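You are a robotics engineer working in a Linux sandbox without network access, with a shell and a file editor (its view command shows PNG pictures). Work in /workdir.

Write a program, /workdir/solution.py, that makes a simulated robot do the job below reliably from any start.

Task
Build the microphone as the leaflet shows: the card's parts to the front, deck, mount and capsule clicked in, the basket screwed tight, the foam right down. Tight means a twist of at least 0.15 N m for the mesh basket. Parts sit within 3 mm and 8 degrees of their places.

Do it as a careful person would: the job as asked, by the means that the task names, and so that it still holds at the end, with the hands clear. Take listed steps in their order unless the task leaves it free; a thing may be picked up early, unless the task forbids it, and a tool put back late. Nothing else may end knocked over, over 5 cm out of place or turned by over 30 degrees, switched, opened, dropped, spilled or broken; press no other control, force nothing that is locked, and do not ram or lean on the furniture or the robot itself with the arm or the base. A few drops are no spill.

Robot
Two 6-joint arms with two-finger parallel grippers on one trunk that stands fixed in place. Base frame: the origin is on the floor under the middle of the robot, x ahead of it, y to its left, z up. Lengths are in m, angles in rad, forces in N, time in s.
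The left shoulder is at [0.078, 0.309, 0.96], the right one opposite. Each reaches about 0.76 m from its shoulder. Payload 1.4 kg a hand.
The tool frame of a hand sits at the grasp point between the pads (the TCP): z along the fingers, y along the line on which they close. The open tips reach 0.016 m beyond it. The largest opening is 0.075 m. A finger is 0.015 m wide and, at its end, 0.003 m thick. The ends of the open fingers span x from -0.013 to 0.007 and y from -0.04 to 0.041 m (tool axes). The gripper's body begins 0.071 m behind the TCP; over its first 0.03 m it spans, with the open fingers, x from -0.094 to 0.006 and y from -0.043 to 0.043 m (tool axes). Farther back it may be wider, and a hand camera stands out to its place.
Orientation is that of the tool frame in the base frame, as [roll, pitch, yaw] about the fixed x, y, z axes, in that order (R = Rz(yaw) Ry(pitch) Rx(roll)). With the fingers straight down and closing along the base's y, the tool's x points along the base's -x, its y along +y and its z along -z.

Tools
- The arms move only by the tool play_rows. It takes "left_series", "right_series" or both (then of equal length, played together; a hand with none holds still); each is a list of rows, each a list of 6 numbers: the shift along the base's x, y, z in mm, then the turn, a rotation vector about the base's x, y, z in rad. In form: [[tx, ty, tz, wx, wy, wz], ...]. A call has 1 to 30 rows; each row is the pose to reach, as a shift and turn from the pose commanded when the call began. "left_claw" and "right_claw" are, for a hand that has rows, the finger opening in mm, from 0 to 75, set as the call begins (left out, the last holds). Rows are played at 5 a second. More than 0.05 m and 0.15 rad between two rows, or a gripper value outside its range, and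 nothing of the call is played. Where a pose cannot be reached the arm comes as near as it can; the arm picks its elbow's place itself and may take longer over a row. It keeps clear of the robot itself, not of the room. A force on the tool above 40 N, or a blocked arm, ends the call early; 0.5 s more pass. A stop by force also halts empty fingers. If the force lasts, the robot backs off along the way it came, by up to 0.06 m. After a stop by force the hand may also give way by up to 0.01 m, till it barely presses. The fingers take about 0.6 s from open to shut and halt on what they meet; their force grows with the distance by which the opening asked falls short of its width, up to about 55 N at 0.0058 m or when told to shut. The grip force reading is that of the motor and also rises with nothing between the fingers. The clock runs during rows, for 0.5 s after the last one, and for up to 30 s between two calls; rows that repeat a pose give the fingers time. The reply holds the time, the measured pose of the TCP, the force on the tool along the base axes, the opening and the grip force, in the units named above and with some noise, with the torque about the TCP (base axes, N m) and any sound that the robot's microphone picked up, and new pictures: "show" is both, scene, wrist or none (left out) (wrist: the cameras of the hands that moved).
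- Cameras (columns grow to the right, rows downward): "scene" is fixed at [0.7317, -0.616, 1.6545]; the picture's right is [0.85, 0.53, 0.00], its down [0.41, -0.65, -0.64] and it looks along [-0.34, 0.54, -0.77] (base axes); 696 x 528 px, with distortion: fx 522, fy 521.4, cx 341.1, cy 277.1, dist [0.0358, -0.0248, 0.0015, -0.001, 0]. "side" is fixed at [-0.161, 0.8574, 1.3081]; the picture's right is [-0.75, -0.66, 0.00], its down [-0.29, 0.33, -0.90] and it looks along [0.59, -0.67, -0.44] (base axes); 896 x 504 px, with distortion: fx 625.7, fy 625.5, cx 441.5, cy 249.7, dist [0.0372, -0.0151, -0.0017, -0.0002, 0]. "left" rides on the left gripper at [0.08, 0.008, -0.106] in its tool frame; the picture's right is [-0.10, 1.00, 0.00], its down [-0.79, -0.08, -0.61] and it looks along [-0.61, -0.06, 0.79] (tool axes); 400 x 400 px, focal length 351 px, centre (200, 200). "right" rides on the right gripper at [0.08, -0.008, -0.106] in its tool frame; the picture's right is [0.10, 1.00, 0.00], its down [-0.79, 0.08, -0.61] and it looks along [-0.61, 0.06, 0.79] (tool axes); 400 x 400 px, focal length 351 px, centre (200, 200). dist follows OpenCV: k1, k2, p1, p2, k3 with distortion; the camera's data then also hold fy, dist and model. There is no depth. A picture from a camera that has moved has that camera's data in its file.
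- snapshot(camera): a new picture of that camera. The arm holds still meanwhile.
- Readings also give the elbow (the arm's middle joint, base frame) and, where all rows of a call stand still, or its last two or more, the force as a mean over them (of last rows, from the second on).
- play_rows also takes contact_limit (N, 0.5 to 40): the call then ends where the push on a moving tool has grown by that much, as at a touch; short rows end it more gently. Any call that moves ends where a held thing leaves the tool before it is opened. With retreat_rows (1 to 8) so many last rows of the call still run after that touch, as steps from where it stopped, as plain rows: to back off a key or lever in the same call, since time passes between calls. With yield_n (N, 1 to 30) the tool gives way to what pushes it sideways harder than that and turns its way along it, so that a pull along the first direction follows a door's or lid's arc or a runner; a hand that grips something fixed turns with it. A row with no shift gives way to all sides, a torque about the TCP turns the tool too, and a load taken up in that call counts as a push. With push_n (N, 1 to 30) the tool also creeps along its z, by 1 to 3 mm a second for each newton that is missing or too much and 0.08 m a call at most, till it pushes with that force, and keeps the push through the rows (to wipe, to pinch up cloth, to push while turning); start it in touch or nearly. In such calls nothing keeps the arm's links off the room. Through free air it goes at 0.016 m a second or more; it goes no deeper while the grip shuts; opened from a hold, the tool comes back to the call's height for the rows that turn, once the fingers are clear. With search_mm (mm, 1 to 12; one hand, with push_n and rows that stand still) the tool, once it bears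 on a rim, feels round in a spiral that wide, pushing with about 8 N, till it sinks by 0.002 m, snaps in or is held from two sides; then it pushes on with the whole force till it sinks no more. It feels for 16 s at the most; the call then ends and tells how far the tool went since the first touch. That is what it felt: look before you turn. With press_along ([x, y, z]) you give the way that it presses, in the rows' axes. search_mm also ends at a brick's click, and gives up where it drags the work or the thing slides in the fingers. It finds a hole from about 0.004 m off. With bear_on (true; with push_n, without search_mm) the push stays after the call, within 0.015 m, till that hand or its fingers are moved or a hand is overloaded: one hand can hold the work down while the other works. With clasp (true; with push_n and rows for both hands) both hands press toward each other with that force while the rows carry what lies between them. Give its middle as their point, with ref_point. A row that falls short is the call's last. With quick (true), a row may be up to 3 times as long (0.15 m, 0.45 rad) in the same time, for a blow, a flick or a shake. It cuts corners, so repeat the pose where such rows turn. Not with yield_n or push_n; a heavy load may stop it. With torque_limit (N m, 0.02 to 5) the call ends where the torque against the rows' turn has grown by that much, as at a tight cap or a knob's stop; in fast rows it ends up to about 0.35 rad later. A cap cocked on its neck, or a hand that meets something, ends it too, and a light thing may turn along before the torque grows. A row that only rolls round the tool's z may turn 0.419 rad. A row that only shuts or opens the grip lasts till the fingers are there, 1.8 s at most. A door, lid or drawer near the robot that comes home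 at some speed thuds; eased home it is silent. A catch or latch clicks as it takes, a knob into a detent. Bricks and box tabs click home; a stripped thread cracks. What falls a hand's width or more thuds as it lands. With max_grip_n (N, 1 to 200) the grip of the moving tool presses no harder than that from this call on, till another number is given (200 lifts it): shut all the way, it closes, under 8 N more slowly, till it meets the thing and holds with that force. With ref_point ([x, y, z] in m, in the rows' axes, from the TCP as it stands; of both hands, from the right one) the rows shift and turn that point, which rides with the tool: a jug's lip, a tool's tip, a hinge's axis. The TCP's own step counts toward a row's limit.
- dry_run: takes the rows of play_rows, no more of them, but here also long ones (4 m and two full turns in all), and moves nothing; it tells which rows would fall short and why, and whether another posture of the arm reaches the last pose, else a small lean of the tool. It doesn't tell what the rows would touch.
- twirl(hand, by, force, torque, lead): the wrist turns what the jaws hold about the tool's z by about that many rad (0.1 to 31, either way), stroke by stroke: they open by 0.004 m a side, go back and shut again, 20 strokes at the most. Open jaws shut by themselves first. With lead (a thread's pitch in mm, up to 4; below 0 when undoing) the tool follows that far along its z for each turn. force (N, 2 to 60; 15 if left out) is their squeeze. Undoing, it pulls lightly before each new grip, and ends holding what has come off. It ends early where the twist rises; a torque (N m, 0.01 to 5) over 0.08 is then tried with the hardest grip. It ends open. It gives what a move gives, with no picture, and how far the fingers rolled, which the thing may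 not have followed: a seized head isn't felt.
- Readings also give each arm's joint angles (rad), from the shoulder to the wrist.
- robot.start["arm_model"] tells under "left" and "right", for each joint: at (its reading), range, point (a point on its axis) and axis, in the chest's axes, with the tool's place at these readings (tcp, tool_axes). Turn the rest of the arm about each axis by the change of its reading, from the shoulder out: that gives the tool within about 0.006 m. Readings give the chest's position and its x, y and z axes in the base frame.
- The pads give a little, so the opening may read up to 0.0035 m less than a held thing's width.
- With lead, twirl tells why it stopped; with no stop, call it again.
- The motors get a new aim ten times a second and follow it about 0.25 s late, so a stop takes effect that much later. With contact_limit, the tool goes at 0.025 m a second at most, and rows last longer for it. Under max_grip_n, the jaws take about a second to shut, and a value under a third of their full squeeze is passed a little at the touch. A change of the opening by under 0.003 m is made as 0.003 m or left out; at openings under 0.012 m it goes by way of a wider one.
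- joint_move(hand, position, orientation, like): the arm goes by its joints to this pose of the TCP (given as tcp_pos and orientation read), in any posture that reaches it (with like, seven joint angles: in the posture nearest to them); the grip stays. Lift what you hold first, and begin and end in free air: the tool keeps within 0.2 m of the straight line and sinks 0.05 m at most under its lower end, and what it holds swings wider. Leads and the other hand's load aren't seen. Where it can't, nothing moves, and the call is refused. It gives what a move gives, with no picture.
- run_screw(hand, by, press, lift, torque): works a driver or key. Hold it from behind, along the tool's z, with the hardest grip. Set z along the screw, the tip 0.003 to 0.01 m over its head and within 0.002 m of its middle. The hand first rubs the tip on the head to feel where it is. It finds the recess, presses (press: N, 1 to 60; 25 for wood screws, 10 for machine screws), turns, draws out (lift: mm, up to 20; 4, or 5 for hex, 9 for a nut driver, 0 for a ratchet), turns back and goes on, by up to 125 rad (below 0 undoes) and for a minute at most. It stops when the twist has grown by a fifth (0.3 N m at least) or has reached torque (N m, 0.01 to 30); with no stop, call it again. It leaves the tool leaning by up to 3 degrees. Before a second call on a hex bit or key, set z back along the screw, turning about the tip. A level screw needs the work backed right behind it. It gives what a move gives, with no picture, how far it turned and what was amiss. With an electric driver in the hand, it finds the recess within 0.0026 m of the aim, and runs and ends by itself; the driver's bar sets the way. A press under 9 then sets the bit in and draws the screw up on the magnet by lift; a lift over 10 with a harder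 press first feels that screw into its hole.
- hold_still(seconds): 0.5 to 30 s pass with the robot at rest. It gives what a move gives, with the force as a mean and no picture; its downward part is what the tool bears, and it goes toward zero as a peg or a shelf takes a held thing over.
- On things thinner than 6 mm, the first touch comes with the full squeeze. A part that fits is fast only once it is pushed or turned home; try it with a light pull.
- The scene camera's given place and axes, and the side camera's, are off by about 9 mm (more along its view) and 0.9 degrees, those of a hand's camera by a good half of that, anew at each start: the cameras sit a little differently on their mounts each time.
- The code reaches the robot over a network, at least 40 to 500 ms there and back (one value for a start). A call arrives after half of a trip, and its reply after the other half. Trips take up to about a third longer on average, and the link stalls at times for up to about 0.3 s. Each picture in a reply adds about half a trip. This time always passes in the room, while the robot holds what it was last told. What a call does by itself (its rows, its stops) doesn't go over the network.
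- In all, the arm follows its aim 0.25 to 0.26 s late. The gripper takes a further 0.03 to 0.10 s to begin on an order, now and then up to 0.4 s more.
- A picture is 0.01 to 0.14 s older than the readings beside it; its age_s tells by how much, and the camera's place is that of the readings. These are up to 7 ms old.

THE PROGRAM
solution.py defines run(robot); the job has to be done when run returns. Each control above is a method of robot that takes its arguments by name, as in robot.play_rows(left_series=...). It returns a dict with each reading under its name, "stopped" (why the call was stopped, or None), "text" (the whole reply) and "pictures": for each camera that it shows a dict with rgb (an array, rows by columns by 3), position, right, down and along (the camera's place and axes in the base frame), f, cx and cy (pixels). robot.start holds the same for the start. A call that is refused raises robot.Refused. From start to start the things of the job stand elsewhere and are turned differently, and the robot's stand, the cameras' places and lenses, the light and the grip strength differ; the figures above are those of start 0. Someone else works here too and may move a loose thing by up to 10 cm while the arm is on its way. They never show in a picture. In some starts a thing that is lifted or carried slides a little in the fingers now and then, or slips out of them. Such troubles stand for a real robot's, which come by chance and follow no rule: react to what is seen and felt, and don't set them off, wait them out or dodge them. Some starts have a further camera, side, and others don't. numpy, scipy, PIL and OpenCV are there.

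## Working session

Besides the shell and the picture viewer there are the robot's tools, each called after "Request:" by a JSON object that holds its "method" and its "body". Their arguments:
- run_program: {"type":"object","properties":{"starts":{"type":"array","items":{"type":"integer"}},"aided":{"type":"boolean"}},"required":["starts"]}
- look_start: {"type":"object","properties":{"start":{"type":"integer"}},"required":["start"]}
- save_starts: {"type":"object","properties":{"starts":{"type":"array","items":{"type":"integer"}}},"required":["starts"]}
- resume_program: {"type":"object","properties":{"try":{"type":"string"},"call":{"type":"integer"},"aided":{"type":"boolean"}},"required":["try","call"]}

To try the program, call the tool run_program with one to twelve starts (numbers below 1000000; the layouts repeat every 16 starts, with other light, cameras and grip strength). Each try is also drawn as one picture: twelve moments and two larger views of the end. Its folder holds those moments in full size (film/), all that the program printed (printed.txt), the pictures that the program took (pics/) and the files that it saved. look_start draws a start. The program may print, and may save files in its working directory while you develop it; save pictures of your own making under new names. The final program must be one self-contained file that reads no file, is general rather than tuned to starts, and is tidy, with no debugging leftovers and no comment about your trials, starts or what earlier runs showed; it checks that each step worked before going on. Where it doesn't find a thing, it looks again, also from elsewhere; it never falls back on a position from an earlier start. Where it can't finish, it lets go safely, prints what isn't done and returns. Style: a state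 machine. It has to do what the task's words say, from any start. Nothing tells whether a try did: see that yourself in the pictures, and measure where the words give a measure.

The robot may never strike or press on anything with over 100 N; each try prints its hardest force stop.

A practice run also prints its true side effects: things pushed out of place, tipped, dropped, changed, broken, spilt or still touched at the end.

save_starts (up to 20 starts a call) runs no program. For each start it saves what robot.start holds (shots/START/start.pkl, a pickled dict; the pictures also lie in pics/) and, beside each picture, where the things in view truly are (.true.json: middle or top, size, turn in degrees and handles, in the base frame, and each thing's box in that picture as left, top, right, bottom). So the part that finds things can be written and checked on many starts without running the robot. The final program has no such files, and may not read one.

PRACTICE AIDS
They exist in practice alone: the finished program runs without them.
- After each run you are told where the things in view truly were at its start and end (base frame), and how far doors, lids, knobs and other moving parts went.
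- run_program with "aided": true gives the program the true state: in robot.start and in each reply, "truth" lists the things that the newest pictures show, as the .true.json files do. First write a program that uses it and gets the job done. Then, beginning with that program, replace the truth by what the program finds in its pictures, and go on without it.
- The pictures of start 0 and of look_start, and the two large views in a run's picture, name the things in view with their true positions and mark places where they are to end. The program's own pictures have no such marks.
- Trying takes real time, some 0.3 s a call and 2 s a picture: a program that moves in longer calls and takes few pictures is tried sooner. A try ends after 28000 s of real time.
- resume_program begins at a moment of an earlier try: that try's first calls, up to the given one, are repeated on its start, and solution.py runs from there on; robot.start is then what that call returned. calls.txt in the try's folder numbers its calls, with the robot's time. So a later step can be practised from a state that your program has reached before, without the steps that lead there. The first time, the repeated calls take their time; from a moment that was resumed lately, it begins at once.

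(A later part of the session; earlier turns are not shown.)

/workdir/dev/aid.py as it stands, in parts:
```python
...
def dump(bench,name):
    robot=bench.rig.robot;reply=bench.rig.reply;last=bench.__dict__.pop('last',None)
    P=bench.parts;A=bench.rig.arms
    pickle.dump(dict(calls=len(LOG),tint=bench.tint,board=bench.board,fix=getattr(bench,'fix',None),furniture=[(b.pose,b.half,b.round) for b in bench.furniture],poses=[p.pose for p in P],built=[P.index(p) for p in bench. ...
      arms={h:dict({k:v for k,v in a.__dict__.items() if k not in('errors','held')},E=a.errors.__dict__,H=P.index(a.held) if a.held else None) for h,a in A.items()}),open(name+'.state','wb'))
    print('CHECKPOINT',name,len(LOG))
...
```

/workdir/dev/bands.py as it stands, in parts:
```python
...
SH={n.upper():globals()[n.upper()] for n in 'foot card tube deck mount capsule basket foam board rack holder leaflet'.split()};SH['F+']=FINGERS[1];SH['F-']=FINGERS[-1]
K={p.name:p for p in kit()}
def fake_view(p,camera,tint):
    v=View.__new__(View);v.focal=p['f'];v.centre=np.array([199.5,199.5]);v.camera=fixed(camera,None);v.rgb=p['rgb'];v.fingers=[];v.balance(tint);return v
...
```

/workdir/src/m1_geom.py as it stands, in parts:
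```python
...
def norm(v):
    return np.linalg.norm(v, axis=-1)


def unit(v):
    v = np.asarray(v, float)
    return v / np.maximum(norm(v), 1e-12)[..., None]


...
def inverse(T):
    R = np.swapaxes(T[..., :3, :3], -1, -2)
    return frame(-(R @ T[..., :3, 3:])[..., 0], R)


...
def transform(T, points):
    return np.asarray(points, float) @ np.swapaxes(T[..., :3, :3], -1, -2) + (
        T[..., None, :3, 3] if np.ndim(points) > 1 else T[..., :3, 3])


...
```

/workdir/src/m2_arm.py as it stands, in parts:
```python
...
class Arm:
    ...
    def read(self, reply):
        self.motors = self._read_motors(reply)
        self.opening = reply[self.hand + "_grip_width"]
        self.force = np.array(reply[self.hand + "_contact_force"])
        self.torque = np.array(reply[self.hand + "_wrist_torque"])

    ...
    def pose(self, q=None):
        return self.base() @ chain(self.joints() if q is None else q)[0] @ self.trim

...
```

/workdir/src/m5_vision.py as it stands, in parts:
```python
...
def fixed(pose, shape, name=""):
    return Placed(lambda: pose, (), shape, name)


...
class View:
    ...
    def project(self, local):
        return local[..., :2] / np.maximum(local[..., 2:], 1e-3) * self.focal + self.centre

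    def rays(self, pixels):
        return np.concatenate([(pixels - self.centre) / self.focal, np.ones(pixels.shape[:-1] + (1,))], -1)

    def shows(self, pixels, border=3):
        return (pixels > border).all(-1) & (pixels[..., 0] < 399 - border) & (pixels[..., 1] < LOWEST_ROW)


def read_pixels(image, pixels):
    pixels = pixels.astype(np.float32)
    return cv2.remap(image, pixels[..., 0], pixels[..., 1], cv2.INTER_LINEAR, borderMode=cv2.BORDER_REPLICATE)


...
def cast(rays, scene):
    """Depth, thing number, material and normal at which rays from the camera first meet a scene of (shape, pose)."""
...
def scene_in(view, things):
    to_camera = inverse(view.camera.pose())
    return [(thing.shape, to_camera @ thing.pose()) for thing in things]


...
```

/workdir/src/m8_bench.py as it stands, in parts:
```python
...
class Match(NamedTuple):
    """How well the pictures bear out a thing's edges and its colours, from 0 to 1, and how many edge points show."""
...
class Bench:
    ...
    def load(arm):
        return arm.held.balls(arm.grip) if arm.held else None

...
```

```bash
cd /workdir && cat src/mb*.py src/md*.py
```

```text
# ----------------------------------------------------------------------------- looking round

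WORKPLACE = np.array([0.45, -0.06, MAT])
SEARCHED = np.array([[-0.16, -0.42, 0], [0.13, 0.42, 0]])
SEARCH_ORDER = ("foam", "tube", "foot", "card", "basket", "deck", "capsule", "mount")


def in_open_view(cameras, points):
    """Which points each camera pose shows beside and between its fingers, and how far off they are."""
    local = transform(inverse(cameras), points)
    u, v = np.moveaxis(local[..., :2] / np.maximum(local[..., 2:], 1e-3) * 351 + 200, -1, 0)
    inside = (local[..., 2] > 0) & (np.abs(u - 200) < 180) & (v > 20)
    return inside & ((v < 150) | ((np.abs(u - 200) < 70) & (v < 290))), norm(local)


def patch(low, high, step=0.03):
    """Points at the height of the parts, between two corners on the ground."""
    x, y = grid(*(np.linspace(a, b, 2 + int((b - a) / step)) for a, b in zip(low[:2], high[:2])))
    return np.c_[x, y, 0 * x + MAT + 0.02]


class Scout:
    """Searches the bench with the hands' cameras."""

    def __init__(self, hands):
        self.hands, self.bench, self.rig = hands, hands.bench, hands.rig

    def view_from(self, arm, q):
        self.hands.go(arm, q)
        return self.bench.views(arm)[0]

    def free_arms(self):
        """The arms that hold nothing, one after the other, each with wide fingers and the bench to itself."""
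        for arm in self.rig.arms.values():
            if not arm.held:
                self.hands.get_ready(arm)
                yield arm

    def overview(self):
        """One view from high up for each hand."""
        views = []
        for arm in self.free_arms():
            side = np.sign(SHOULDER[arm.hand][1])
            q, sight = camera_poses(arm, WORKPLACE - Y * side * 0.06, (0.42, 0.5), (200, 110), 6000)
            roll = np.abs((arm.pose(q) @ arm.camera_seat())[:, 2, 0])
            cost = roll - 3 * sight @ unit([0.3, -side, -1.1]) + 10 * (self.bench.space(arm).clearance(q) < 0.03)
            views += self.view_from(arm, q[cost.argmin()])
        return views

    def cover(self, points, count, distances=(0.27, 0.42)):
        """So many views for each free hand, which between them show these points."""
        views, seen = [], np.zeros(len(points))
        for arm in self.free_arms():
            own = np.where((points[:, 1] - points[:, 1].mean()) * np.sign(SHOULDER[arm.hand][1]) > -0.05, 1, 0.3)
            targets = points[RANDOM.choice(len(points), 24, p=own / own.sum())]
            q = np.vstack([camera_poses(arm, target, distances, (200, 95), 300)[0] for target in targets])
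            q = q[self.bench.space(arm).clearance(q) > 0.03]
            cameras = arm.pose(q) @ arm.camera_seat()
            shown, far = in_open_view(cameras, points)
            steep = cameras[:, 2, 3:] - points[:, 2] > 0.55 * far
            worth = shown * steep * np.minimum(1, np.mean(distances) / far) ** 4 * own
            for _ in range(count if len(q) else 0):
                best = (24 * worth @ 0.3 ** seen / len(points) - travel(arm.joints(), q)).argmax()
                views += self.view_from(arm, q[best])
                seen += worth[best]
                worth[travel(q[best], q) < 0.08] *= 0.3
        return views

    def nests(self, part):
        """The places off the ground where a part can be."""
        nests = [self.bench.board @ nest for nest in part.nests]
        return np.array(nests + list(part.way_home() if part.base in self.bench.built and part in self.bench.lost else ()))

    def survey(self):
        """Calibrate the arms, and find the furniture and the parts. Returns the parts that remain doubtful."""
        bench = self.bench
        views = self.overview()
        views += self.cover(transform(find_board(views), patch((-0.13, -0.39), (0.13, 0.39)) - Z * MAT), 5)
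        fit, agreement = bench.calibrate(views)
        if agreement <= GOOD_CALIBRATION:
            for arm in self.rig.arms.values():
                arm.errors = Unknown(ARM_ERROR_SPREAD, ARM_ERROR_MEAN)
            raise Trouble("the mat does not show clearly")
        fit.learn(*(arm.errors for arm in self.rig.arms.values()))
        finder = bench.finder(views, bench.parts)
        leaflet = finder.find_leaflet(bench.board)
        if leaflet.agreement > 0.6:
            bench.leaflet = leaflet.pose
            finder.accept(LEAFLET, leaflet.pose)
        corners, doubtful = transform(bench.board, SEARCHED)[:, :2], []
        for part in sorted(bench.parts, key=lambda part: SEARCH_ORDER.index(part.name)):
            sighting = finder.find(part, *corners, self.nests(part))
            part.pose = sighting.pose
            if sighting.is_sure():
                finder.accept(part.shape, part.pose)
            else:
                doubtful.append(part)
        tall = UNSEEN_ROOM[2:] if bench.leaflet is None else [block.moved(bench.leaflet) for block in LEAFLET_HULL]
        bench.furniture = [TABLE_TOP, *(block.moved(bench.board) for block in BOARD_HULL), *finder.devices(bench.board), *tall]
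        return doubtful

    def locate(self, part):
        """Search for a part round its last known place, then all over the bench, then round the best guess."""
        bench, place = self.bench, part.middle()
        wanted, sought = (bench.built, bench.microphone()) if part is bench.foot else ([part], part)
        for reach, count in ((0.14, 2), (None, 4), (0.05, 2)):
            low, high = transform(bench.board, SEARCHED * 1.1) if reach is None else (place - reach, place + reach)
            views = bench.steady(self.cover(patch(low, high), count, (0.27, 0.42) if reach is None else (0.2, 0.36)))
            sighting = bench.finder(views, wanted).find(sought, low[:2], high[:2], self.nests(part))
            place = transform(sighting.pose, sought.shape.centre)
            if sighting.is_sure():
                bench.place(part, sighting.pose)
                return
        raise Trouble(f"the {part.name} is nowhere to be seen")

    def face(self, part):
        """Bring the nearer hand's camera to see a part of the microphone from its front or back. Returns that arm."""
        arm = min(self.rig.arms.values(), key=lambda arm: norm(SHOULDER[arm.hand] - part.middle()))
        self.hands.get_ready(arm)
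        other = self.rig.other(arm)
        return self.hands.watch(other, transform(part.home(), part.shape.centre), [other.pose()], self.bench.foot.pose[:3, 0])

    def tell_ends(self, part):
        """Look at the ends of the lying mount, to see which one has the slot."""
        blocks, evidence = self.bench.blocks([part]), 0.0
        for end in (part.pose @ part.ends.flip, part.pose):
            target, options = transform(end, part.ends.lines.mean((0, 1))), []
            for arm in self.rig.arms.values():
                q, sight = camera_poses(arm, target, (0.14, 0.3), (200, 130), 4000)
                eyes = (arm.pose(q) @ arm.camera_seat())[:, :3, 3]
                lines = target + (eyes - target) * np.linspace(0.03, 0.6, 30)[:, None, None]
                open_ = np.min([block.distance(lines).min(0) for block in blocks], 0) > 0.001
                worth = -(sight @ end[:3, 2]) / norm(eyes - target) ** 2 * open_ * (Space(arm, blocks).clearance(q) > 0.025)
                options += [(worth.max(), arm, q[worth.argmax()])] if len(q) else []
            worth, arm, q = max(options, key=lambda option: option[0])
            if worth > 7:
                self.hands.get_ready(arm)
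                finder = self.bench.finder(self.bench.steady(self.view_from(arm, q)), [part])
                sighting = finder.refine(part.shape, part.pose, AT_REST, FROM_AFAR)
                if sighting.agreement < GOOD_MATCH:
                    raise Lost(part)
                evidence += part.ends.evidence(finder.views, finder.things, sighting.pose)
                if evidence > 0.6:
                    break
        if evidence < 0:
            part.pose = part.pose @ part.ends.flip


# ----------------------------------------------------------------------------- the job

MOST_TROUBLES, MOST_MOVES, MOST_PUSHES, MOST_DARING = 9, 14, 4, 2
SEATED = 0.0022


class State(enum.Enum):
    SURVEY = "survey"
    LOCATE = "locate"
    CHOOSE = "choose"
    TAKE = "take"
    SET_DOWN = "set_down"
    INSERT = "insert"
    CHECK = "check"
    PUSH_HOME = "push_home"
    TIGHTEN = "tighten"
    NEXT_PART = "next_part"
    RECOVER = "recover"
    FINISH = "finish"
    GIVE_UP = "give_up"


class Job:
    """The state machine. Each state is a method that does one step, checks it and returns the next state."""

    def __init__(self, robot):
        self.robot, self.rig = robot, Rig(robot)
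        self.bench = Bench(self.rig)
        self.hands = Hands(self.bench)
        self.scout, self.fitter = Scout(self.hands), Fitter(self.hands)
        self.screwer = Screwer(self.fitter, next(part for part in self.bench.parts if part.shape is BASKET))
        self.to_do = list(self.bench.parts)
        self.site = self.move = self.aim = None
        self.counts = collections.Counter()

    @property
    def part(self):
        return self.to_do[0]

    def run(self, state=State.SURVEY):
        while state:
            try:
                state = getattr(self, state.value)()
            except (Trouble, self.robot.Refused) as trouble:
                print(f"{state.value}: {trouble}")
                state = self.after(state, trouble)
        print("Not done: " + ", ".join(part.name for part in self.to_do) if self.to_do else "The microphone is built.")

    def after(self, state, trouble):
        """The state that deals with a trouble."""
        if isinstance(trouble, Lost):
            self.bench.lose(trouble.part)
        elif state in (State.TAKE, State.SET_DOWN, State.INSERT):
            self.bench.failures.append((self.move.arm.hand, self.aim))
        self.counts["troubles"] += 1
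        if state in (State.FINISH, State.GIVE_UP):
            return state if self.counts["troubles"] < MOST_TROUBLES + 3 else None
        return State.RECOVER if self.counts["troubles"] <= MOST_TROUBLES else State.GIVE_UP

    def survey(self):
        for arm in self.rig.arms.values():
            self.rig.synchronise(arm)
        self.bench.lost = self.scout.survey()
        return State.LOCATE

    def locate(self):
        for part in list(self.bench.lost):
            self.scout.locate(part)
            self.bench.lost.remove(part)
        return State.CHOOSE

    def choose(self):
        part, bench = self.part, self.bench
        if not bench.holder(part):
            if part.is_guided():
                return State.CHECK
            if part.shape is MOUNT and abs(part.pose[2, 2]) < 0.7:
                self.scout.tell_ends(part)
        if part is not bench.foot:
            bench.built = bench.beneath(part)
        self.counts["moves"] += 1
        if part is bench.foot and self.site is None:
            self.site = Chooser(bench, part).building_site()
        for daring in range(MOST_DARING + 1):
            chooser = Chooser(bench, part, daring)
            if part is bench.foot:
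                self.move = chooser.toward(self.site) if self.counts["moves"] < 6 else None
            else:
                self.move = chooser.next_move() if self.counts["moves"] <= MOST_MOVES else None
            if not self.move and chooser.holder:
                self.move = chooser.putting_down()
            if self.move:
                return State.TAKE
            if part is bench.foot and not chooser.holder:
                return State.NEXT_PART
        if not bench.holder(part):
            bench.lose(part)
        raise Trouble(f"no hand has a way to move the {part.name}")

    def take(self):
        arm = self.move.arm
        self.aim = self.part.pose @ inverse(self.move.turn) @ self.move.hold
        if arm.held:
            arm.grip = arm.grip @ inverse(self.move.turn)
        else:
            self.hands.take(self.part, self.move)
            self.hands.lift(arm)
        return State.INSERT if self.move.goal is None else State.SET_DOWN

    def set_down(self):
        self.aim = self.move.goal @ self.move.hold
        self.hands.put(self.move.arm, self.move.goal)
        return State.CHOOSE

    def insert(self):
        self.aim = self.part.home() @ self.move.hold
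        self.fitter.insert(self.move.arm, self.move.through)
        return State.CHECK

    def check(self):
        part = self.part
        self.fitter.measure(part, self.scout.face(part))
        if part not in self.bench.built:
            self.bench.built.append(part)
        clipped = self.bench.open_clips(part) <= 0
        if part.shape is BASKET and not (self.counts["tight"] and clipped):
            return State.TIGHTEN if part.rise() < part.engaged + SEATED else State.PUSH_HOME
        return State.NEXT_PART if part.rise() < SEATED and (clipped or not part.click) else State.PUSH_HOME

    def push_home(self):
        part = self.part
        self.counts["pushes"] += 1
        if self.counts["pushes"] > MOST_PUSHES:
            return State.GIVE_UP
        move = Chooser(self.bench, part).straight_home(part.turns[:1]) if part.squeeze else None
        if move:
            self.hands.take(part, move)
            self.fitter.push_home(move.arm)
            self.hands.let_go(move.arm)
        else:
            self.fitter.tamp(part)
        return State.CHECK

    def tighten(self):
        self.screwer.tighten()
        self.counts["tight"] = 1
        return State.CHECK

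    def next_part(self):
        self.to_do.pop(0)
        self.counts.clear()
        self.bench.failures.clear()
        return State.CHOOSE if self.to_do else State.FINISH

    def recover(self):
        for arm in self.rig.arms.values():
            self.hands.come_clear(arm)
        return State.SURVEY if self.bench.foot.pose is None else State.LOCATE

    def finish(self):
        for arm in self.rig.arms.values():
            self.hands.park(arm)

    def give_up(self):
        for arm in self.rig.arms.values():
            self.hands.come_clear(arm)
            if arm.held:
                self.hands.lay_down(arm)
        return State.FINISH


def run(robot):
    Job(robot).run()
```

```bash
cd /workdir && cat src/mc*.py src/m2*.py
```

```text
# ----------------------------------------------------------------------------- fitting parts

CLICK_FORCES = np.array([18, 21, 24, 28, 32])


def pushing(forces, lever):
    """Wrenches at the TCP for downward forces that act at the end of a lever from it."""
    down = -Z * np.asarray(forces, float)[..., None]
    return np.concatenate(np.broadcast_arrays(down, np.cross(lever, down)), -1)


class Fitter:
    """Puts parts into the microphone with one hand, while the other hand's camera watches."""

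    def __init__(self, hands):
        self.hands, self.bench, self.rig = hands, hands.bench, hands.rig

    @staticmethod
    def height(arm):
        """How far the held part is above its home."""
        return (inverse(arm.held.home()) @ arm.pose() @ arm.grip)[2, 3]

    @staticmethod
    def tool_for(arm, rise):
        """The tool's pose that has the held part so far above its home."""
        return arm.held.home() @ frame(Z * rise) @ inverse(arm.grip)

    @staticmethod
    def pitched(arm, q, rise):
        """Joint angles from which the held part is higher by the shoulder's pitch alone."""
        return q + np.multiply.outer(rise / jacobian(q, arm.grip[:3, 3])[2, 1], np.eye(6)[1])

    def look(self, arm, stages=FROM_NEAR):
        """Measure the held part against the microphone with both cameras."""
        self.hands.check_grip(arm)
        arms, part, stack = [arm, self.rig.other(arm)], arm.held, self.bench.beneath(arm.held)
        grip = arm.grip
        seen = self.bench.examine(arms, [part, *stack], stages=stages)
        if np.average([seen[p].quality for p in stack], weights=[seen[p].points + 1 for p in stack]) < GOOD_MATCH:
            raise Lost(self.bench.foot)
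        if seen[part].quality < 0.6:
            if not self.hands.find_in_hand(arm, arms):
                raise Trouble(f"the {part.name} does not show in the hand")
            self.bench.examine(arms, [part, *stack], stages=FROM_NEAR)
        slide = difference(arm.grip, grip)
        if norm(slide[:3]) > 0.008 or norm(slide[3:]) > 0.15:
            raise Trouble(f"the {part.name} has slid in the fingers")

    def hover(self, arm, low):
        """Bring the held part over the microphone, and the other hand to watch it go down so low."""
        part = arm.held
        hover, lowest = self.tool_for(arm, part.mouths[0] + HOVER), self.tool_for(arm, low)
        self.hands.reach(arm, hover)
        mouth = transform(part.home(), Z * part.mouths[0])
        self.hands.watch(arm, mouth, [hover, lowest, backed_off(lowest, 0.04), shifted(lowest, -Z * 0.04)],
                         mouth - transform(hover, arm.camera_seat()[:3, 3]))
        self.look(arm, FROM_AFAR)

    def align(self, arm, mouth):
        """Bring the held part to where the shoulder's pitch alone takes it into a mouth at that height."""
        def above(rise):
            return arm.pose(self.pitched(arm, arm.joints_for(self.tool_for(arm, mouth)), rise))

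        self.rig.glide(arm, above(0.005), 0.004)
        for _ in range(4):
            self.rig.settle(arm, above(0.004), arm.grip[:3, 3], 0.0004, upright=0.25)
            self.look(arm)
            miss = difference(above(self.height(arm) - mouth) @ arm.grip, arm.pose() @ arm.grip)
            if norm(miss[:2]) < 0.0007 and norm(miss[3:]) < 0.035:
                return
        if norm(miss[:2]) > 0.003 or norm(miss[3:]) > 0.1:
            raise Trouble(f"the {arm.held.name} does not come into line")

    def sink(self, arm, rise):
        """Lower the held part to a height without moving it aside."""
        drop = rise - self.height(arm)
        steps = np.linspace(0, drop, 3 + int(abs(drop) / 0.002))[1:]
        self.rig.follow(arm, self.pitched(arm, arm.joints(), steps), free=False)

    def enter(self, arm, mouth):
        """Try to get the held part into a mouth at that height."""
        for _ in range(4):
            self.align(arm, mouth)
            self.sink(arm, mouth - 0.006)
            for force in (0, 3, 6):
                if force:
                    self.press(arm, force)
                if self.height(arm) < mouth - 0.0022 - 0.0001 * force:
                    return True
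            self.rig.relax(arm)
            self.sink(arm, mouth + 0.004)
        return False

    def lower(self, arm, rise):
        """Slide the held part down its guides to a height, or until it stops."""
        while (left := self.height(arm) - rise) > 0.002:
            self.rig.glide(arm, self.tool_for(arm, rise + max(left - 0.012, 0)), 0.004, free=False)
            if self.height(arm) - rise > left - 0.001:
                return

    def press(self, arm, force):
        """Push the held part straight down for a moment."""
        forces = force * np.array([0.3, 0.55, 0.75, 0.9, 1, 1, 1, 0.7, 0.35, 0])
        self.rig.follow(arm, [arm.joints()] * len(forces), pushing(forces, arm.pose()[:3, :3] @ arm.grip[:3, 3]))

    def click(self, arm, part, topmost):
        """Grip a part and push it ever harder, till all the clips up to the topmost part have caught."""
        for force in CLICK_FORCES[CLICK_FORCES >= part.click]:
            if self.bench.open_clips(topmost) > 0:
                self.rig.grip(arm, 0, max(part.squeeze, 2 * force))
                self.press(arm, force)

    def push_home(self, arm):
        """Push the held part to its seat."""
        part = arm.held
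        self.lower(arm, 0.002 if part.click else part.engaged)
        self.press(arm, 6 if part.click else 3)
        if part.click:
            self.click(arm, part, part)

    def insert(self, arm, through):
        """Bring the held part into its guides, and with through right down to its seat. Ends with it let go."""
        part = arm.held
        low = 0.0 if through else part.engaged
        self.hover(arm, low)
        if not self.enter(arm, part.mouths[0]):
            raise Trouble(f"the {part.name} does not go in")
        for mouth in part.mouths[1:]:
            self.lower(arm, mouth + 0.006)
            if mouth < part.engaged:
                self.align(arm, mouth)
                self.sink(arm, part.engaged)
            elif not self.enter(arm, mouth):
                self.sink(arm, mouth - 0.002)
        if through and part.click:
            self.push_home(arm)
        else:
            self.lower(arm, part.engaged)
            if part.click:
                self.press(arm, 3)
        self.hands.let_go(arm)

    def measure(self, part, arm):
        """See how far down its guides a part has gone."""
        seen = self.bench.examine([arm], [part, *self.bench.beneath(part)], {part: SEATING}, FROM_AFAR, part.way_home())
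        if seen[part].quality < GOOD_MATCH or not part.is_guided():
            raise Lost(part)
        part.pose = part.likest(part.pose, part.home())

    def tamp(self, part):
        """Press a part down by its top, with the fingertips."""
        arm, tool = Chooser(self.bench, part).tamping()
        self.hands.get_ready(arm, TAMPING_OPENING)
        self.hands.reach(arm, shifted(tool, Z * 0.03))
        self.rig.glide(arm, shifted(tool, Z * 0.004))
        self.rig.settle(arm, shifted(tool, Z * 0.003), Z * FINGER_TIP, 0.001)
        force = 2
        while force < 11 and (drop := tool[2, 3] - arm.pose()[2, 3]) < part.rise() + 0.003:
            push = pushing(force, tool[:3, :3] @ [TIP_HALF, 0, FINGER_TIP])
            self.rig.follow(arm, [arm.joints_for(shifted(tool, -Z * (drop + 0.002)))], push)
            force += 2 * (tool[2, 3] - arm.pose()[2, 3] < drop + 0.002)
        self.rig.relax(arm)
        self.rig.glide(arm, shifted(tool, Z * 0.02))


# ----------------------------------------------------------------------------- screwing the basket down

FREE_TWIST, RISING_TWIST, TIGHT_TWIST = 0.008, 0.01, 0.028
FREE_TURN, LONGEST_TURN, MOST_STROKES = 17.8, 32, 45


class Screwer:
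    """Turns the basket stroke by stroke. The soft joints fall short of a turn in proportion to the twist."""

    def __init__(self, fitter, basket):
        self.fitter, self.hands, self.bench, self.rig = fitter, fitter.hands, fitter.bench, fitter.rig
        self.basket, self.width = basket, basket.holds.widths[0]
        self.turned, self.shortfalls = 0.0, [FREE_TWIST] * 3

    def excess(self):
        """How much more the last step fell short than one on the free thread."""
        return self.shortfalls[-1] - min(np.median(self.shortfalls), 2 * FREE_TWIST)

    def is_near_seat(self):
        return self.turned > FREE_TURN or self.excess() > RISING_TWIST

    def twist(self, arm, first, last, push):
        """Turn the hand slowly clockwise round the basket's axis, from wherever the basket has drawn it."""
        def turn(angles):
            return frame(axis) @ turned(Z, -angles) @ frame(-axis) @ arm.pose()

        axis = self.basket.pose[:3, 3]
        rows = 3 + int(np.abs(arm.joints_for(turn(last)) - arm.joints())[:5].max() / 0.025)
        tools = turn(np.linspace(first, last, rows + 1)[1:])
        self.rig.follow(arm, arm.joints_for(tools), pushing(push, axis - tools[:, :3, 3]))

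    def stroke(self, arm, length):
        """Grip the basket, turn it by up to so much and let go. Returns whether it has become tight.

        A deck that jumps out of its clip turns along; it is turned back, and mostly catches again as the fingers open.
        """
        careful, clips, behind, tight = self.is_near_seat(), self.rig.clips(), 0.0, False
        step, squeeze, push = (0.04, 25, 12) if careful else (2 * STROKE_STEP, 14, 8)
        self.rig.grip(arm, 0, squeeze)
        if abs(arm.opening - self.width) > 0.005:
            raise Trouble("the fingers missed the basket")
        for _ in range(int(length / step + 0.01)):
            before = arm.pose()
            self.twist(arm, behind, behind + step, push)
            went = difference(before, arm.pose())[5]
            if self.rig.clips() < clips:
                self.twist(arm, 0, step / 2 - went - FREE_TWIST, push)
                break
            self.turned, behind = self.turned + went, behind + step - went
            self.shortfalls.append(behind)
            tight = careful and self.excess() >= TIGHT_TWIST
            if tight or careful != self.is_near_seat():
                break
        self.rig.relax(arm)
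        self.rig.grip(arm, self.width + STROKE_OPENING, rows=3)
        return tight

    def refasten(self, arm, tool):
        """Press the deck back into its clip, with the fingers reaching down past the basket to its ring."""
        deck = self.basket.base
        low = shifted(tool, Z * (deck.pose[2, 3] + 0.008 - transform(tool, [TIP_HALF, 0, FINGER_TIP])[2]))
        self.rig.glide(arm, low, 0.005)
        self.rig.settle(arm, low, Z * 0.01, 0.0007)
        arm.grip = inverse(arm.pose()) @ deck.pose
        self.fitter.click(arm, deck, self.basket)
        self.rig.relax(arm)
        self.rig.grip(arm, self.width + STROKE_OPENING, rows=3)
        self.rig.glide(arm, tool, 0.005)
        if self.bench.open_clips(self.basket) > 0:
            raise Trouble("the deck does not go back into its clip")

    def swing(self, arm, tools, goal):
        """Move the open hand along a stroke to the pose with that number."""
        path = arm.joints_for(tools)
        here = travel(arm.joints(), path).argmin()
        self.rig.follow(arm, path[np.linspace(here, goal, abs(here - goal) + 1).round().astype(int)])

    def tighten(self):
        """Screw the basket down until the twist shows it to be tight."""
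        basket = self.basket
        arm, holds = Chooser(self.bench, basket).screwing_stroke()
        if arm is None:
            raise Trouble("no hand can turn the basket")
        middle, tight = len(holds) // 2, False
        self.hands.get_ready(arm, self.width + LOOKING_OPENING)
        self.hands.reach(arm, backed_off(shifted(holds[middle], basket.pose[:3, 3]), STANDOFF))
        self.fitter.measure(basket, arm)
        tools = shifted(holds, basket.pose[:3, 3])
        self.rig.glide(arm, tools[middle])
        for _ in range(MOST_STROKES):
            if self.bench.open_clips(basket) > 0:
                self.swing(arm, tools, middle)
                self.refasten(arm, tools[middle])
            if tight or self.turned > LONGEST_TURN:
                break
            self.swing(arm, tools, 0)
            self.rig.settle(arm, tools[0], tolerance=0.0007, tries=3)
            tight = self.stroke(arm, (len(tools) - 1) * STROKE_STEP)
        self.swing(arm, tools, middle)
        self.hands.withdraw(arm)
        if not tight:
            self.turned = 0.0
            raise Trouble("the basket does not get tight")


# ----------------------------------------------------------------------------- the arms

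STIFFNESS = np.array([80., 80, 80, 10, 10, 10])
FRICTION_LAG = np.array([[7., 22, 14, 20, 18, 17], [7, 32, 20, 23, 18, 17]]) * 1e-3
JOINT_JERK = np.array([1., 2, 2, 2.5, 2.5, 2.5]) * 1e-3
JOINT_SETS = np.array(list(itertools.product((0., 1.), repeat=6)))[1:]
HAND_MASS_CENTRE = np.array([-0.03, 0, -0.1])
WIDE_OPEN = 0.075

# What the readings leave out: joint offsets, the shoulder's and the camera's seats, and sag.
ARM_ERROR_MEAN = np.r_[np.zeros(10), -0.008, np.zeros(7), 0.028, 0.0, 0.125, 0.15, 0.15]
ARM_ERROR_SPREAD = np.r_[0.02, 0.02, 0.02, 0.045, 0.035, 0.035, [0.006] * 3, 0.006, 0.01, 0.002,
                         0.005, 0.004, 0.008, [0.008] * 3, 0.02, 0.015, 0.05, 0.04, 0.03]


class Trouble(Exception):
    """A step did not work out."""


class Unknown:
    """A Gaussian belief about some numbers, with the best guess in value."""

    def __init__(self, spread, mean=0.0):
        self.root = np.diag(spread)
        self.mean = np.zeros(len(spread)) + mean
        self.value = self.mean.copy()


def compliance(q, point):
    """How far the TCP gives for each newton of an upright force at a point of the tool."""
    return norm(jacobian(q)[..., :3, :] @ (jacobian(q, point)[..., 2, :] / STIFFNESS)[..., None] @ np.ones(1))


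def bent_joints(motors, errors):
    """True joint angles for motor angles, given the arm's errors."""
    tool, places, axes = chain(motors)
    levers = transform(tool, HAND_MASS_CENTRE)[..., None, :] - places
    load = (axes * np.cross(levers, -Z)).sum(-1)
    return motors + errors[..., :6] + load * np.insert(errors[..., 18:], 0, 0, -1)


class Arm:
    """One arm: its readings, its last command and the calibration that links them to the room."""

    def __init__(self, hand, reply):
        self.hand = hand
        self.errors = Unknown(ARM_ERROR_SPREAD, ARM_ERROR_MEAN)
        self.trim = np.eye(4)
        self.lag = FRICTION_LAG
        self.read(reply)
        self.command = self.motors
        picture = reply["pictures"][hand]
        camera = frame(picture["position"], np.array([picture[k] for k in ("right", "down", "along")]).T)
        self.mount = inverse(self.nominal_pose(self.motors)) @ camera
        self.held, self.grip, self.width, self.burden = None, np.eye(4), 0.0, 0.0

    def _read_motors(self, reply):
        q = np.array(reply[self.hand + "_joint angles"])[[0, 1, 3, 4, 5, 6]]
        q = (q - [0, 0, 0, 0, np.pi / 2, 0]) * JOINT_SIGN[self.hand]
        roll, pitch, yaw = reply[self.hand + "_orientation"]
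        pose = frame(reply[self.hand + "_tcp_pos"], about(Z, yaw) @ about(Y, pitch) @ about(X, roll))
        weight = np.array([7., 7, 7, 1, 1, 1])
        A = np.vstack([jacobian(q) * weight[:, None], np.eye(6)])
        b = np.r_[difference(pose, self.nominal_pose(q)) * weight, np.zeros(6)]
        return q + np.linalg.lstsq(A, b, rcond=None)[0]

    def read(self, reply):
        self.motors = self._read_motors(reply)
        self.opening = reply[self.hand + "_grip_width"]
        self.force = np.array(reply[self.hand + "_contact_force"])
        self.torque = np.array(reply[self.hand + "_wrist_torque"])

    def nominal_pose(self, motors):
        return shifted(chain(motors)[0], SHOULDER[self.hand])

    def base(self, errors=None):
        errors = self.errors.value if errors is None else errors
        return shifted(small_motion(errors[..., 6:12]), SHOULDER[self.hand])

    def camera_seat(self, errors=None):
        errors = self.errors.value if errors is None else errors
        return self.mount @ small_motion(errors[..., 12:18])

    def joints(self):
        return bent_joints(self.motors, self.errors.value)

    def pose(self, q=None):
        return self.base() @ chain(self.joints() if q is None else q)[0] @ self.trim

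    def motors_for(self, q):
        motors = q - self.errors.value[:6]
        return motors - (bent_joints(motors, self.errors.value) - q)

    def solve(self, poses):
        """True joint angles for tool poses, and how far they stay within the joints' ranges."""
        q = solve_joints(inverse(self.base()) @ poses @ inverse(self.trim))
        motors = q - self.errors.value[:6]
        room = np.minimum(motors - JOINT_LOW, JOINT_HIGH - motors).min(-1)
        return np.nan_to_num(q), np.nan_to_num(room, nan=-1.0)

    def joints_for(self, poses):
        q, room = self.solve(poses)
        if np.min(room) < -0.03:
            raise Trouble("a pose is out of reach")
        return q


class Rig:
    """Both arms, driven in joint space through the robot's pose rows."""

    def __init__(self, robot):
        self.robot = robot
        self.reply = robot.start
        self.arms = {hand: Arm(hand, robot.start) for hand in HANDS}
        self.sounds = collections.Counter()

    def other(self, arm):
        return next(a for a in self.arms.values() if a is not arm)

    def call(self, control, **arguments):
        self.reply = getattr(self.robot, control)(**arguments)
        for arm in self.arms.values():
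            arm.read(self.reply)
        self.sounds.update(re.findall(r"\w+", str(self.reply.get("heard"))))
        return self.reply

    def clips(self):
        """How many clips are fast, going by the sounds of their catching and letting go."""
        return self.sounds["snap"] - self.sounds["pop"]

    def synchronise(self, arm):
        """Make the robot's idea of the commanded pose the same as this program's."""
        motors = np.clip(arm.motors, JOINT_LOW - 0.04, JOINT_HIGH + 0.04)
        T = arm.nominal_pose(motors)
        angles = [np.arctan2(T[2, 1], T[2, 2]), -np.arcsin(T[2, 0]), np.arctan2(T[1, 0], T[0, 0])]
        arm.command = motors
        self.call("joint_move", hand=arm.hand, position=T[:3, 3].tolist(), orientation=[float(a) for a in angles],
                  like=list(self.reply[arm.hand + "_joint angles"]))

    def play(self, arm, commands, **options):
        """Play motor commands, one for each row. Returns why the robot stopped early, or None."""
        commands = np.clip(commands, JOINT_LOW - 0.04, JOINT_HIGH + 0.04)
        rows = [arm.command]
        for command in commands:
            step = difference(arm.nominal_pose(command), arm.nominal_pose(rows[-1]))
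            parts = 1 + int(max(norm(step[:3]) / 0.042, norm(step[3:]) / 0.13))
            rows.extend(np.linspace(rows[-1], command, parts + 1)[1:])
        rows = rows[1:]
        while rows:
            batch, rows = (np.array(rows), []) if len(rows) <= 30 else (np.array(rows[:27] + rows[26:27] * 3), rows[27:])
            series = difference(arm.nominal_pose(batch), arm.nominal_pose(arm.command)) * [1e3, 1e3, 1e3, 1, 1, 1]
            reply = self.call("play_rows", **{arm.hand + "_series": series.tolist()}, **options)
            arm.command = batch[-1]
            amiss = re.search("out of reach|leant on something", reply["text"])
            if reply["stopped"] or amiss:
                self.synchronise(arm)
                return reply["stopped"] or amiss[0]
        return None

    def follow(self, arm, path, push=None, free=True, **options):
        """Move along true joint angles, leading each joint by what its friction and its load hold back.

        push is a force and torque on the tool's surroundings, for each row, that is kept up at the end.
        After a free move, what the joints fell short by improves the estimate of their friction.
        """
        path = np.asarray(path)
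        steps = np.diff([arm.joints(), *path], axis=0)
        way = np.sign(steps) * (np.abs(steps).sum(0) > 0.0015)
        motors = arm.motors_for(path)
        wrench = np.r_[Z * arm.burden, ORIGIN] + (0 if push is None else push)
        strained = motors + np.einsum("...ij,...i->...j", jacobian(path), wrench) / STIFFNESS
        commands = strained + np.where(way > 0, arm.lag[0], arm.lag[1]) * way
        stopped = self.play(arm, [*commands, commands[-1], commands[-1], *[strained[-1]] * (1 + bool(arm.burden))], **options)
        if stopped:
            raise Trouble(f"a move ended early ({stopped})")
        if free and push is None and not arm.burden:
            short = np.clip((motors[-1] - arm.motors) * way[-1], -0.01, 0.01)
            arm.lag = np.clip(arm.lag + 0.7 * short * [way[-1] > 0, way[-1] < 0], -0.005, 0.055)

    def glide(self, arm, goal, step=0.01, **options):
        """Move the tool to a pose in a straight line."""
        start = arm.pose()
        change = difference(goal, start)
        rows = 2 + int((norm(change[:3]) + 0.1 * norm(change[3:])) / step)
        t = np.linspace(0, 1, rows + 1)[1:, None]
        self.follow(arm, arm.joints_for(nudged(start, change * (1.5 * t - 0.5 * t ** 3))), **options)

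    def settle(self, arm, goal, point=ORIGIN, tolerance=0.0005, tries=8, upright=0.7):
        """Bring a point of the tool to its place by small steps of as few joints as will do. Returns how far off it stays."""
        weight, before = np.array([1, 1, upright, 0.03, 0.03, 0.03]), np.inf
        for _ in range(tries):
            error = difference(goal @ frame(point), arm.pose() @ frame(point)) * weight
            J = jacobian(arm.joints(), point) * weight[:, None]
            used = J * JOINT_SETS[:, None]
            steps = np.linalg.solve(np.swapaxes(used, 1, 2) @ used + 1e-5 * np.eye(6), (error @ used)[..., None])[..., 0]
            left = np.hypot(norm(steps @ J.T - error), norm(JOINT_SETS * norm(J.T) * JOINT_JERK))
            if norm(error) < max(tolerance, left.min()) or norm(error) > max(0.006, 0.8 * before):
                break
            before = norm(error)
            self.follow(arm, [arm.joints() + steps[left.argmin()]])
        return norm(difference(goal @ frame(point), arm.pose() @ frame(point))[:3])

    def relax(self, arm):
        """Take the strain out of the joints."""
        arm.burden = 0.0
        self.play(arm, np.linspace(arm.command, arm.motors, 5)[1:])

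    def grip(self, arm, opening, force=200, rows=1):
        options = {arm.hand + "_claw": float(np.clip(opening, 0, WIDE_OPEN) * 1e3), "max_grip_n": force}
        return self.play(arm, [arm.command] * rows, **options)

    def photograph(self, *arms):
        """New pictures from these arms' cameras."""
        rows = {arm.hand + "_series": [[0.0] * 6] for arm in arms}
        return self.call("play_rows", show="wrist", **rows)["pictures"]
```

```bash
cd /workdir && cat > dev/bands2.py <<'EOF'
exec(open('/workdir/dev/bands.py').read().split("if __name__=='__main__':\n  R")[0])
def samples(ends,view,scene,pose):
    local = inverse(view.camera.pose()) @ pose
    points = transform(local, ends.lines.reshape(-1, 3)).reshape(ends.lines.shape)
    pixels = view.project(points)
    depth = cast(view.rays(pixels.reshape(-1, 2)), scene)[0].reshape(pixels.shape[:2])
    shown = (view.shows(pixels) & (depth > points[..., 2] - 0.004)).all(1)
    cos=-((ends.normals @ local[:3, :3].T) * unit(points[:, 0])).sum(1)
    shown&=cos>0.2
    if shown.sum()<5: return None
    return dict(v=np.log(read_pixels(view.image.mean(2), pixels[shown]) + 0.06),px=norm(pixels[shown][:,0]-pixels[shown][:,-1]),cos=cos[shown],wide=norm(pixels[shown][0,0]-pixels[shown][-1,0]))
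out=[]
for run in [os.path.basename(r) for r in sorted(glob.glob('/workdir/runs/04[34568]*')) if os.path.exists(r+'/log.pkl')]:
    d=pickle.load(open(f'/workdir/runs/{run}/log.pkl','rb'))
    for e in pickle.load(open(f'/workdir/runs/{run}/ex.pkl','rb')):
        if e['part']!='mount' or Match(*e['q'][e['part']]).quality<.7: continue
        P=d['log'][e['call']-1-d['base']]['reply']['pictures'];v=e['views'][0]
        V=[fake_view(P[v['hand']],v['camera'],v['tint']) for v in e['views']]
        things=[fixed(T,SH[n.upper()]) for n,T in v['matched']+v['hiding']];pose=dict(v['matched'])[e['part']]
        wrong=(run=='045_start60') or (run=='046_start60' and e['call']<336)
        E=K['mount'].ends
        for view in V:
            sc=scene_in(view,things)
            for k,T in enumerate((pose,pose@E.flip)):
                s=samples(E,view,sc,T)
                if s: out.append(dict(s,slot=(k==0)!=wrong,id=(run,e['call'],e['held'])))
for o in pickle.load(open('/workdir/cache/ends.pkl','rb')):
    if o['kind']=='ends':
        view=fake_view(o,o['camera'],o['tint']);E=K['mount'].ends
        for k,T in enumerate((o['pose'],o['pose']@E.flip)):
            s=samples(E,view,scene_in(view,[]),T)
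            if s: out.append(dict(s,slot=k==0,id=('ends',o.get('run'),o.get('call'))))
pickle.dump(out,open('/workdir/cache/lines.pkl','wb'))
print(len(out))
EOF
OMP_NUM_THREADS=1 timeout 500 python3 dev/bands2.py; python3 - <<'EOF'
import pickle,numpy as np
out=pickle.load(open('/workdir/cache/lines.pkl','rb'))
def lin(v):
    t=np.linspace(-1,1,v.shape[1]);r=v-v.mean(1,keepdims=True);r=r-np.outer(r@t/(t@t),t);return r.std(1).mean()
for slot in (True,False):
    rows=[(o['v'].std(1).mean(),lin(o['v']),o['px'].mean(),o['cos'].mean(),len(o['px']),o['wide'],o['id']) for o in out if o['slot']==slot]
    rows.sort(key=lambda r:r[0],reverse=not slot)
    print(slot,len(rows))
    for r in rows[:16]: print('  %.3f %.3f px %.1f cos %.2f n %d wide %.1f'%r[:6],r[6])
EOF
```

```text
117
True 92
  0.066 0.063 px 8.2 cos 0.57 n 9 wide 18.0 ('043_start6', 232, True)
  0.095 0.074 px 8.4 cos 0.52 n 9 wide 18.7 ('044_start5', 266, True)
  0.096 0.050 px 5.6 cos 0.33 n 9 wide 19.5 ('043_start0', 248, True)
  0.098 0.059 px 9.2 cos 0.54 n 9 wide 19.6 ('045_start59', 295, True)
  0.102 0.059 px 9.3 cos 0.54 n 9 wide 19.7 ('045_start59', 327, True)
  0.107 0.094 px 5.8 cos 0.44 n 9 wide 15.8 ('ends', '045_start60', 297)
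  0.109 0.059 px 9.3 cos 0.54 n 9 wide 19.6 ('045_start59', 318, True)
  0.111 0.059 px 8.6 cos 0.53 n 9 wide 18.8 ('044_start5', 258, True)
  0.111 0.064 px 9.2 cos 0.54 n 9 wide 19.6 ('045_start59', 304, True)
  0.113 0.092 px 6.3 cos 0.40 n 9 wide 18.2 ('048_start65', 235, True)
  0.113 0.089 px 6.4 cos 0.39 n 9 wide 18.3 ('048_start65', 252, True)
  0.114 0.103 px 7.6 cos 0.53 n 9 wide 16.6 ('044_start46', 267, True)
  0.114 0.076 px 9.2 cos 0.54 n 9 wide 19.6 ('045_start59', 286, True)
  0.115 0.060 px 9.2 cos 0.54 n 9 wide 19.6 ('045_start59', 309, True)
  0.116 0.091 px 7.5 cos 0.52 n 9 wide 16.6 ('044_start46', 270, True)
  0.117 0.106 px 6.7 cos 0.38 n 9 wide 19.5 ('044_start33', 276, True)
False 25
  0.133 0.113 px 4.9 cos 0.31 n 9 wide 19.5 ('048_start73', 242, True)
  0.126 0.024 px 7.6 cos 0.60 n 9 wide 15.4 ('045_start55', 272, False)
  0.121 0.028 px 9.9 cos 0.81 n 9 wide 13.8 ('ends', '045_start57', 257)
  0.112 0.092 px 8.0 cos 0.46 n 9 wide 21.0 ('048_start76', 326, True)
  0.098 0.054 px 4.6 cos 0.38 n 9 wide 13.7 ('046_start60', 332, False)
  0.084 0.066 px 4.6 cos 0.27 n 9 wide 18.8 ('044_start47', 248, True)
  0.079 0.046 px 4.5 cos 0.41 n 9 wide 12.3 ('045_start60', 332, False)
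  0.072 0.039 px 5.6 cos 0.48 n 9 wide 13.4 ('045_start60', 362, False)
  0.070 0.035 px 5.6 cos 0.49 n 9 wide 13.3 ('045_start60', 389, False)
  0.067 0.043 px 4.5 cos 0.35 n 9 wide 15.2 ('045_start55', 282, False)
  0.050 0.028 px 8.6 cos 0.69 n 9 wide 14.3 ('045_start60', 417, False)
  0.047 0.034 px 4.1 cos 0.24 n 9 wide 18.6 ('048_start79', 209, True)
  0.035 0.022 px 8.6 cos 0.68 n 9 wide 14.3 ('045_start60', 392, False)
  0.035 0.031 px 4.4 cos 0.32 n 9 wide 15.8 ('048_start76', 309, False)
  0.032 0.027 px 7.7 cos 0.47 n 9 wide 19.8 ('045_start55', 301, True)
  0.031 0.018 px 4.8 cos 0.46 n 9 wide 12.4 ('045_start60', 414, False)
```

```bash
cd /workdir && python3 - <<'EOF'
import pickle,numpy as np,cv2
out=pickle.load(open('/workdir/cache/lines.pkl','rb'))
def plane(v):
    y,x=np.mgrid[:v.shape[0],:v.shape[1]];A=np.c_[np.ones(v.size),x.ravel(),y.ravel()];return (v.ravel()-A@np.linalg.lstsq(A,v.ravel(),rcond=None)[0]).std()
ims=[]
for slot in (True,False):
    rows=sorted([o for o in out if o['slot']==slot and len(o['px'])==9],key=lambda o:plane(o['v']),reverse=not slot)
    print(slot,[(round(plane(o['v']),3),round(o['px'].mean()*o['wide']),round(o['cos'].mean(),2)) for o in rows[:20]])
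    ims.append(np.hstack([np.pad(cv2.resize(np.clip(128+(o['v']-o['v'].mean())*300,0,255).astype(np.uint8),(66,80),interpolation=cv2.INTER_NEAREST),2) for o in rows[:16]]))
cv2.imwrite('/tmp/m.png',np.vstack(ims))
EOF
```

```text
True [(np.float64(0.07), 181, np.float64(0.54)), (np.float64(0.07), 182, np.float64(0.54)), (np.float64(0.071), 181, np.float64(0.54)), (np.float64(0.073), 183, np.float64(0.54)), (np.float64(0.075), 110, np.float64(0.33)), (np.float64(0.075), 184, np.float64(0.54)), (np.float64(0.076), 148, np.float64(0.57)), (np.float64(0.078), 181, np.float64(0.54)), (np.float64(0.092), 109, np.float64(0.33)), (np.float64(0.092), 110, np.float64(0.34)), (np.float64(0.093), 161, np.float64(0.53)), (np.float64(0.095), 181, np.float64(0.54)), (np.float64(0.097), 158, np.float64(0.52)), (np.float64(0.098), 183, np.float64(0.54)), (np.float64(0.103), 91, np.float64(0.44)), (np.float64(0.108), 109, np.float64(0.33)), (np.float64(0.112), 149, np.float64(0.57)), (np.float64(0.117), 143, np.float64(0.54)), (np.float64(0.121), 126, np.float64(0.53)), (np.float64(0.124), 123, np.float64(0.52))]
False [(np.float64(0.128), 96, np.float64(0.31)), (np.float64(0.107), 168, np.float64(0.46)), (np.float64(0.097), 86, np.float64(0.27)), (np.float64(0.057), 62, np.float64(0.38)), (np.float64(0.053), 69, np.float64(0.35)), (np.float64(0.05), 55, np.float64(0.41)), (np.float64(0.042), 76, np.float64(0.24)), (np.float64(0.041), 75, np.float64(0.48)), (np.float64(0.038), 74, np.float64(0.49)), (np.float64(0.038), 153, np.float64(0.47)), (np.float64(0.035), 137, np.float64(0.81)), (np.float64(0.034), 90, np.float64(0.26)), (np.float64(0.034), 69, np.float64(0.32)), (np.float64(0.032), 122, np.float64(0.69)), (np.float64(0.03), 118, np.float64(0.6)), (np.float64(0.029), 122, np.float64(0.69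)), (np.float64(0.026), 101, np.float64(0.55)), (np.float64(0.026), 122, np.float64(0.68)), (np.float64(0.026), 83, np.float64(0.5)), (np.float64(0.021), 193, np.float64(0.91))]
```

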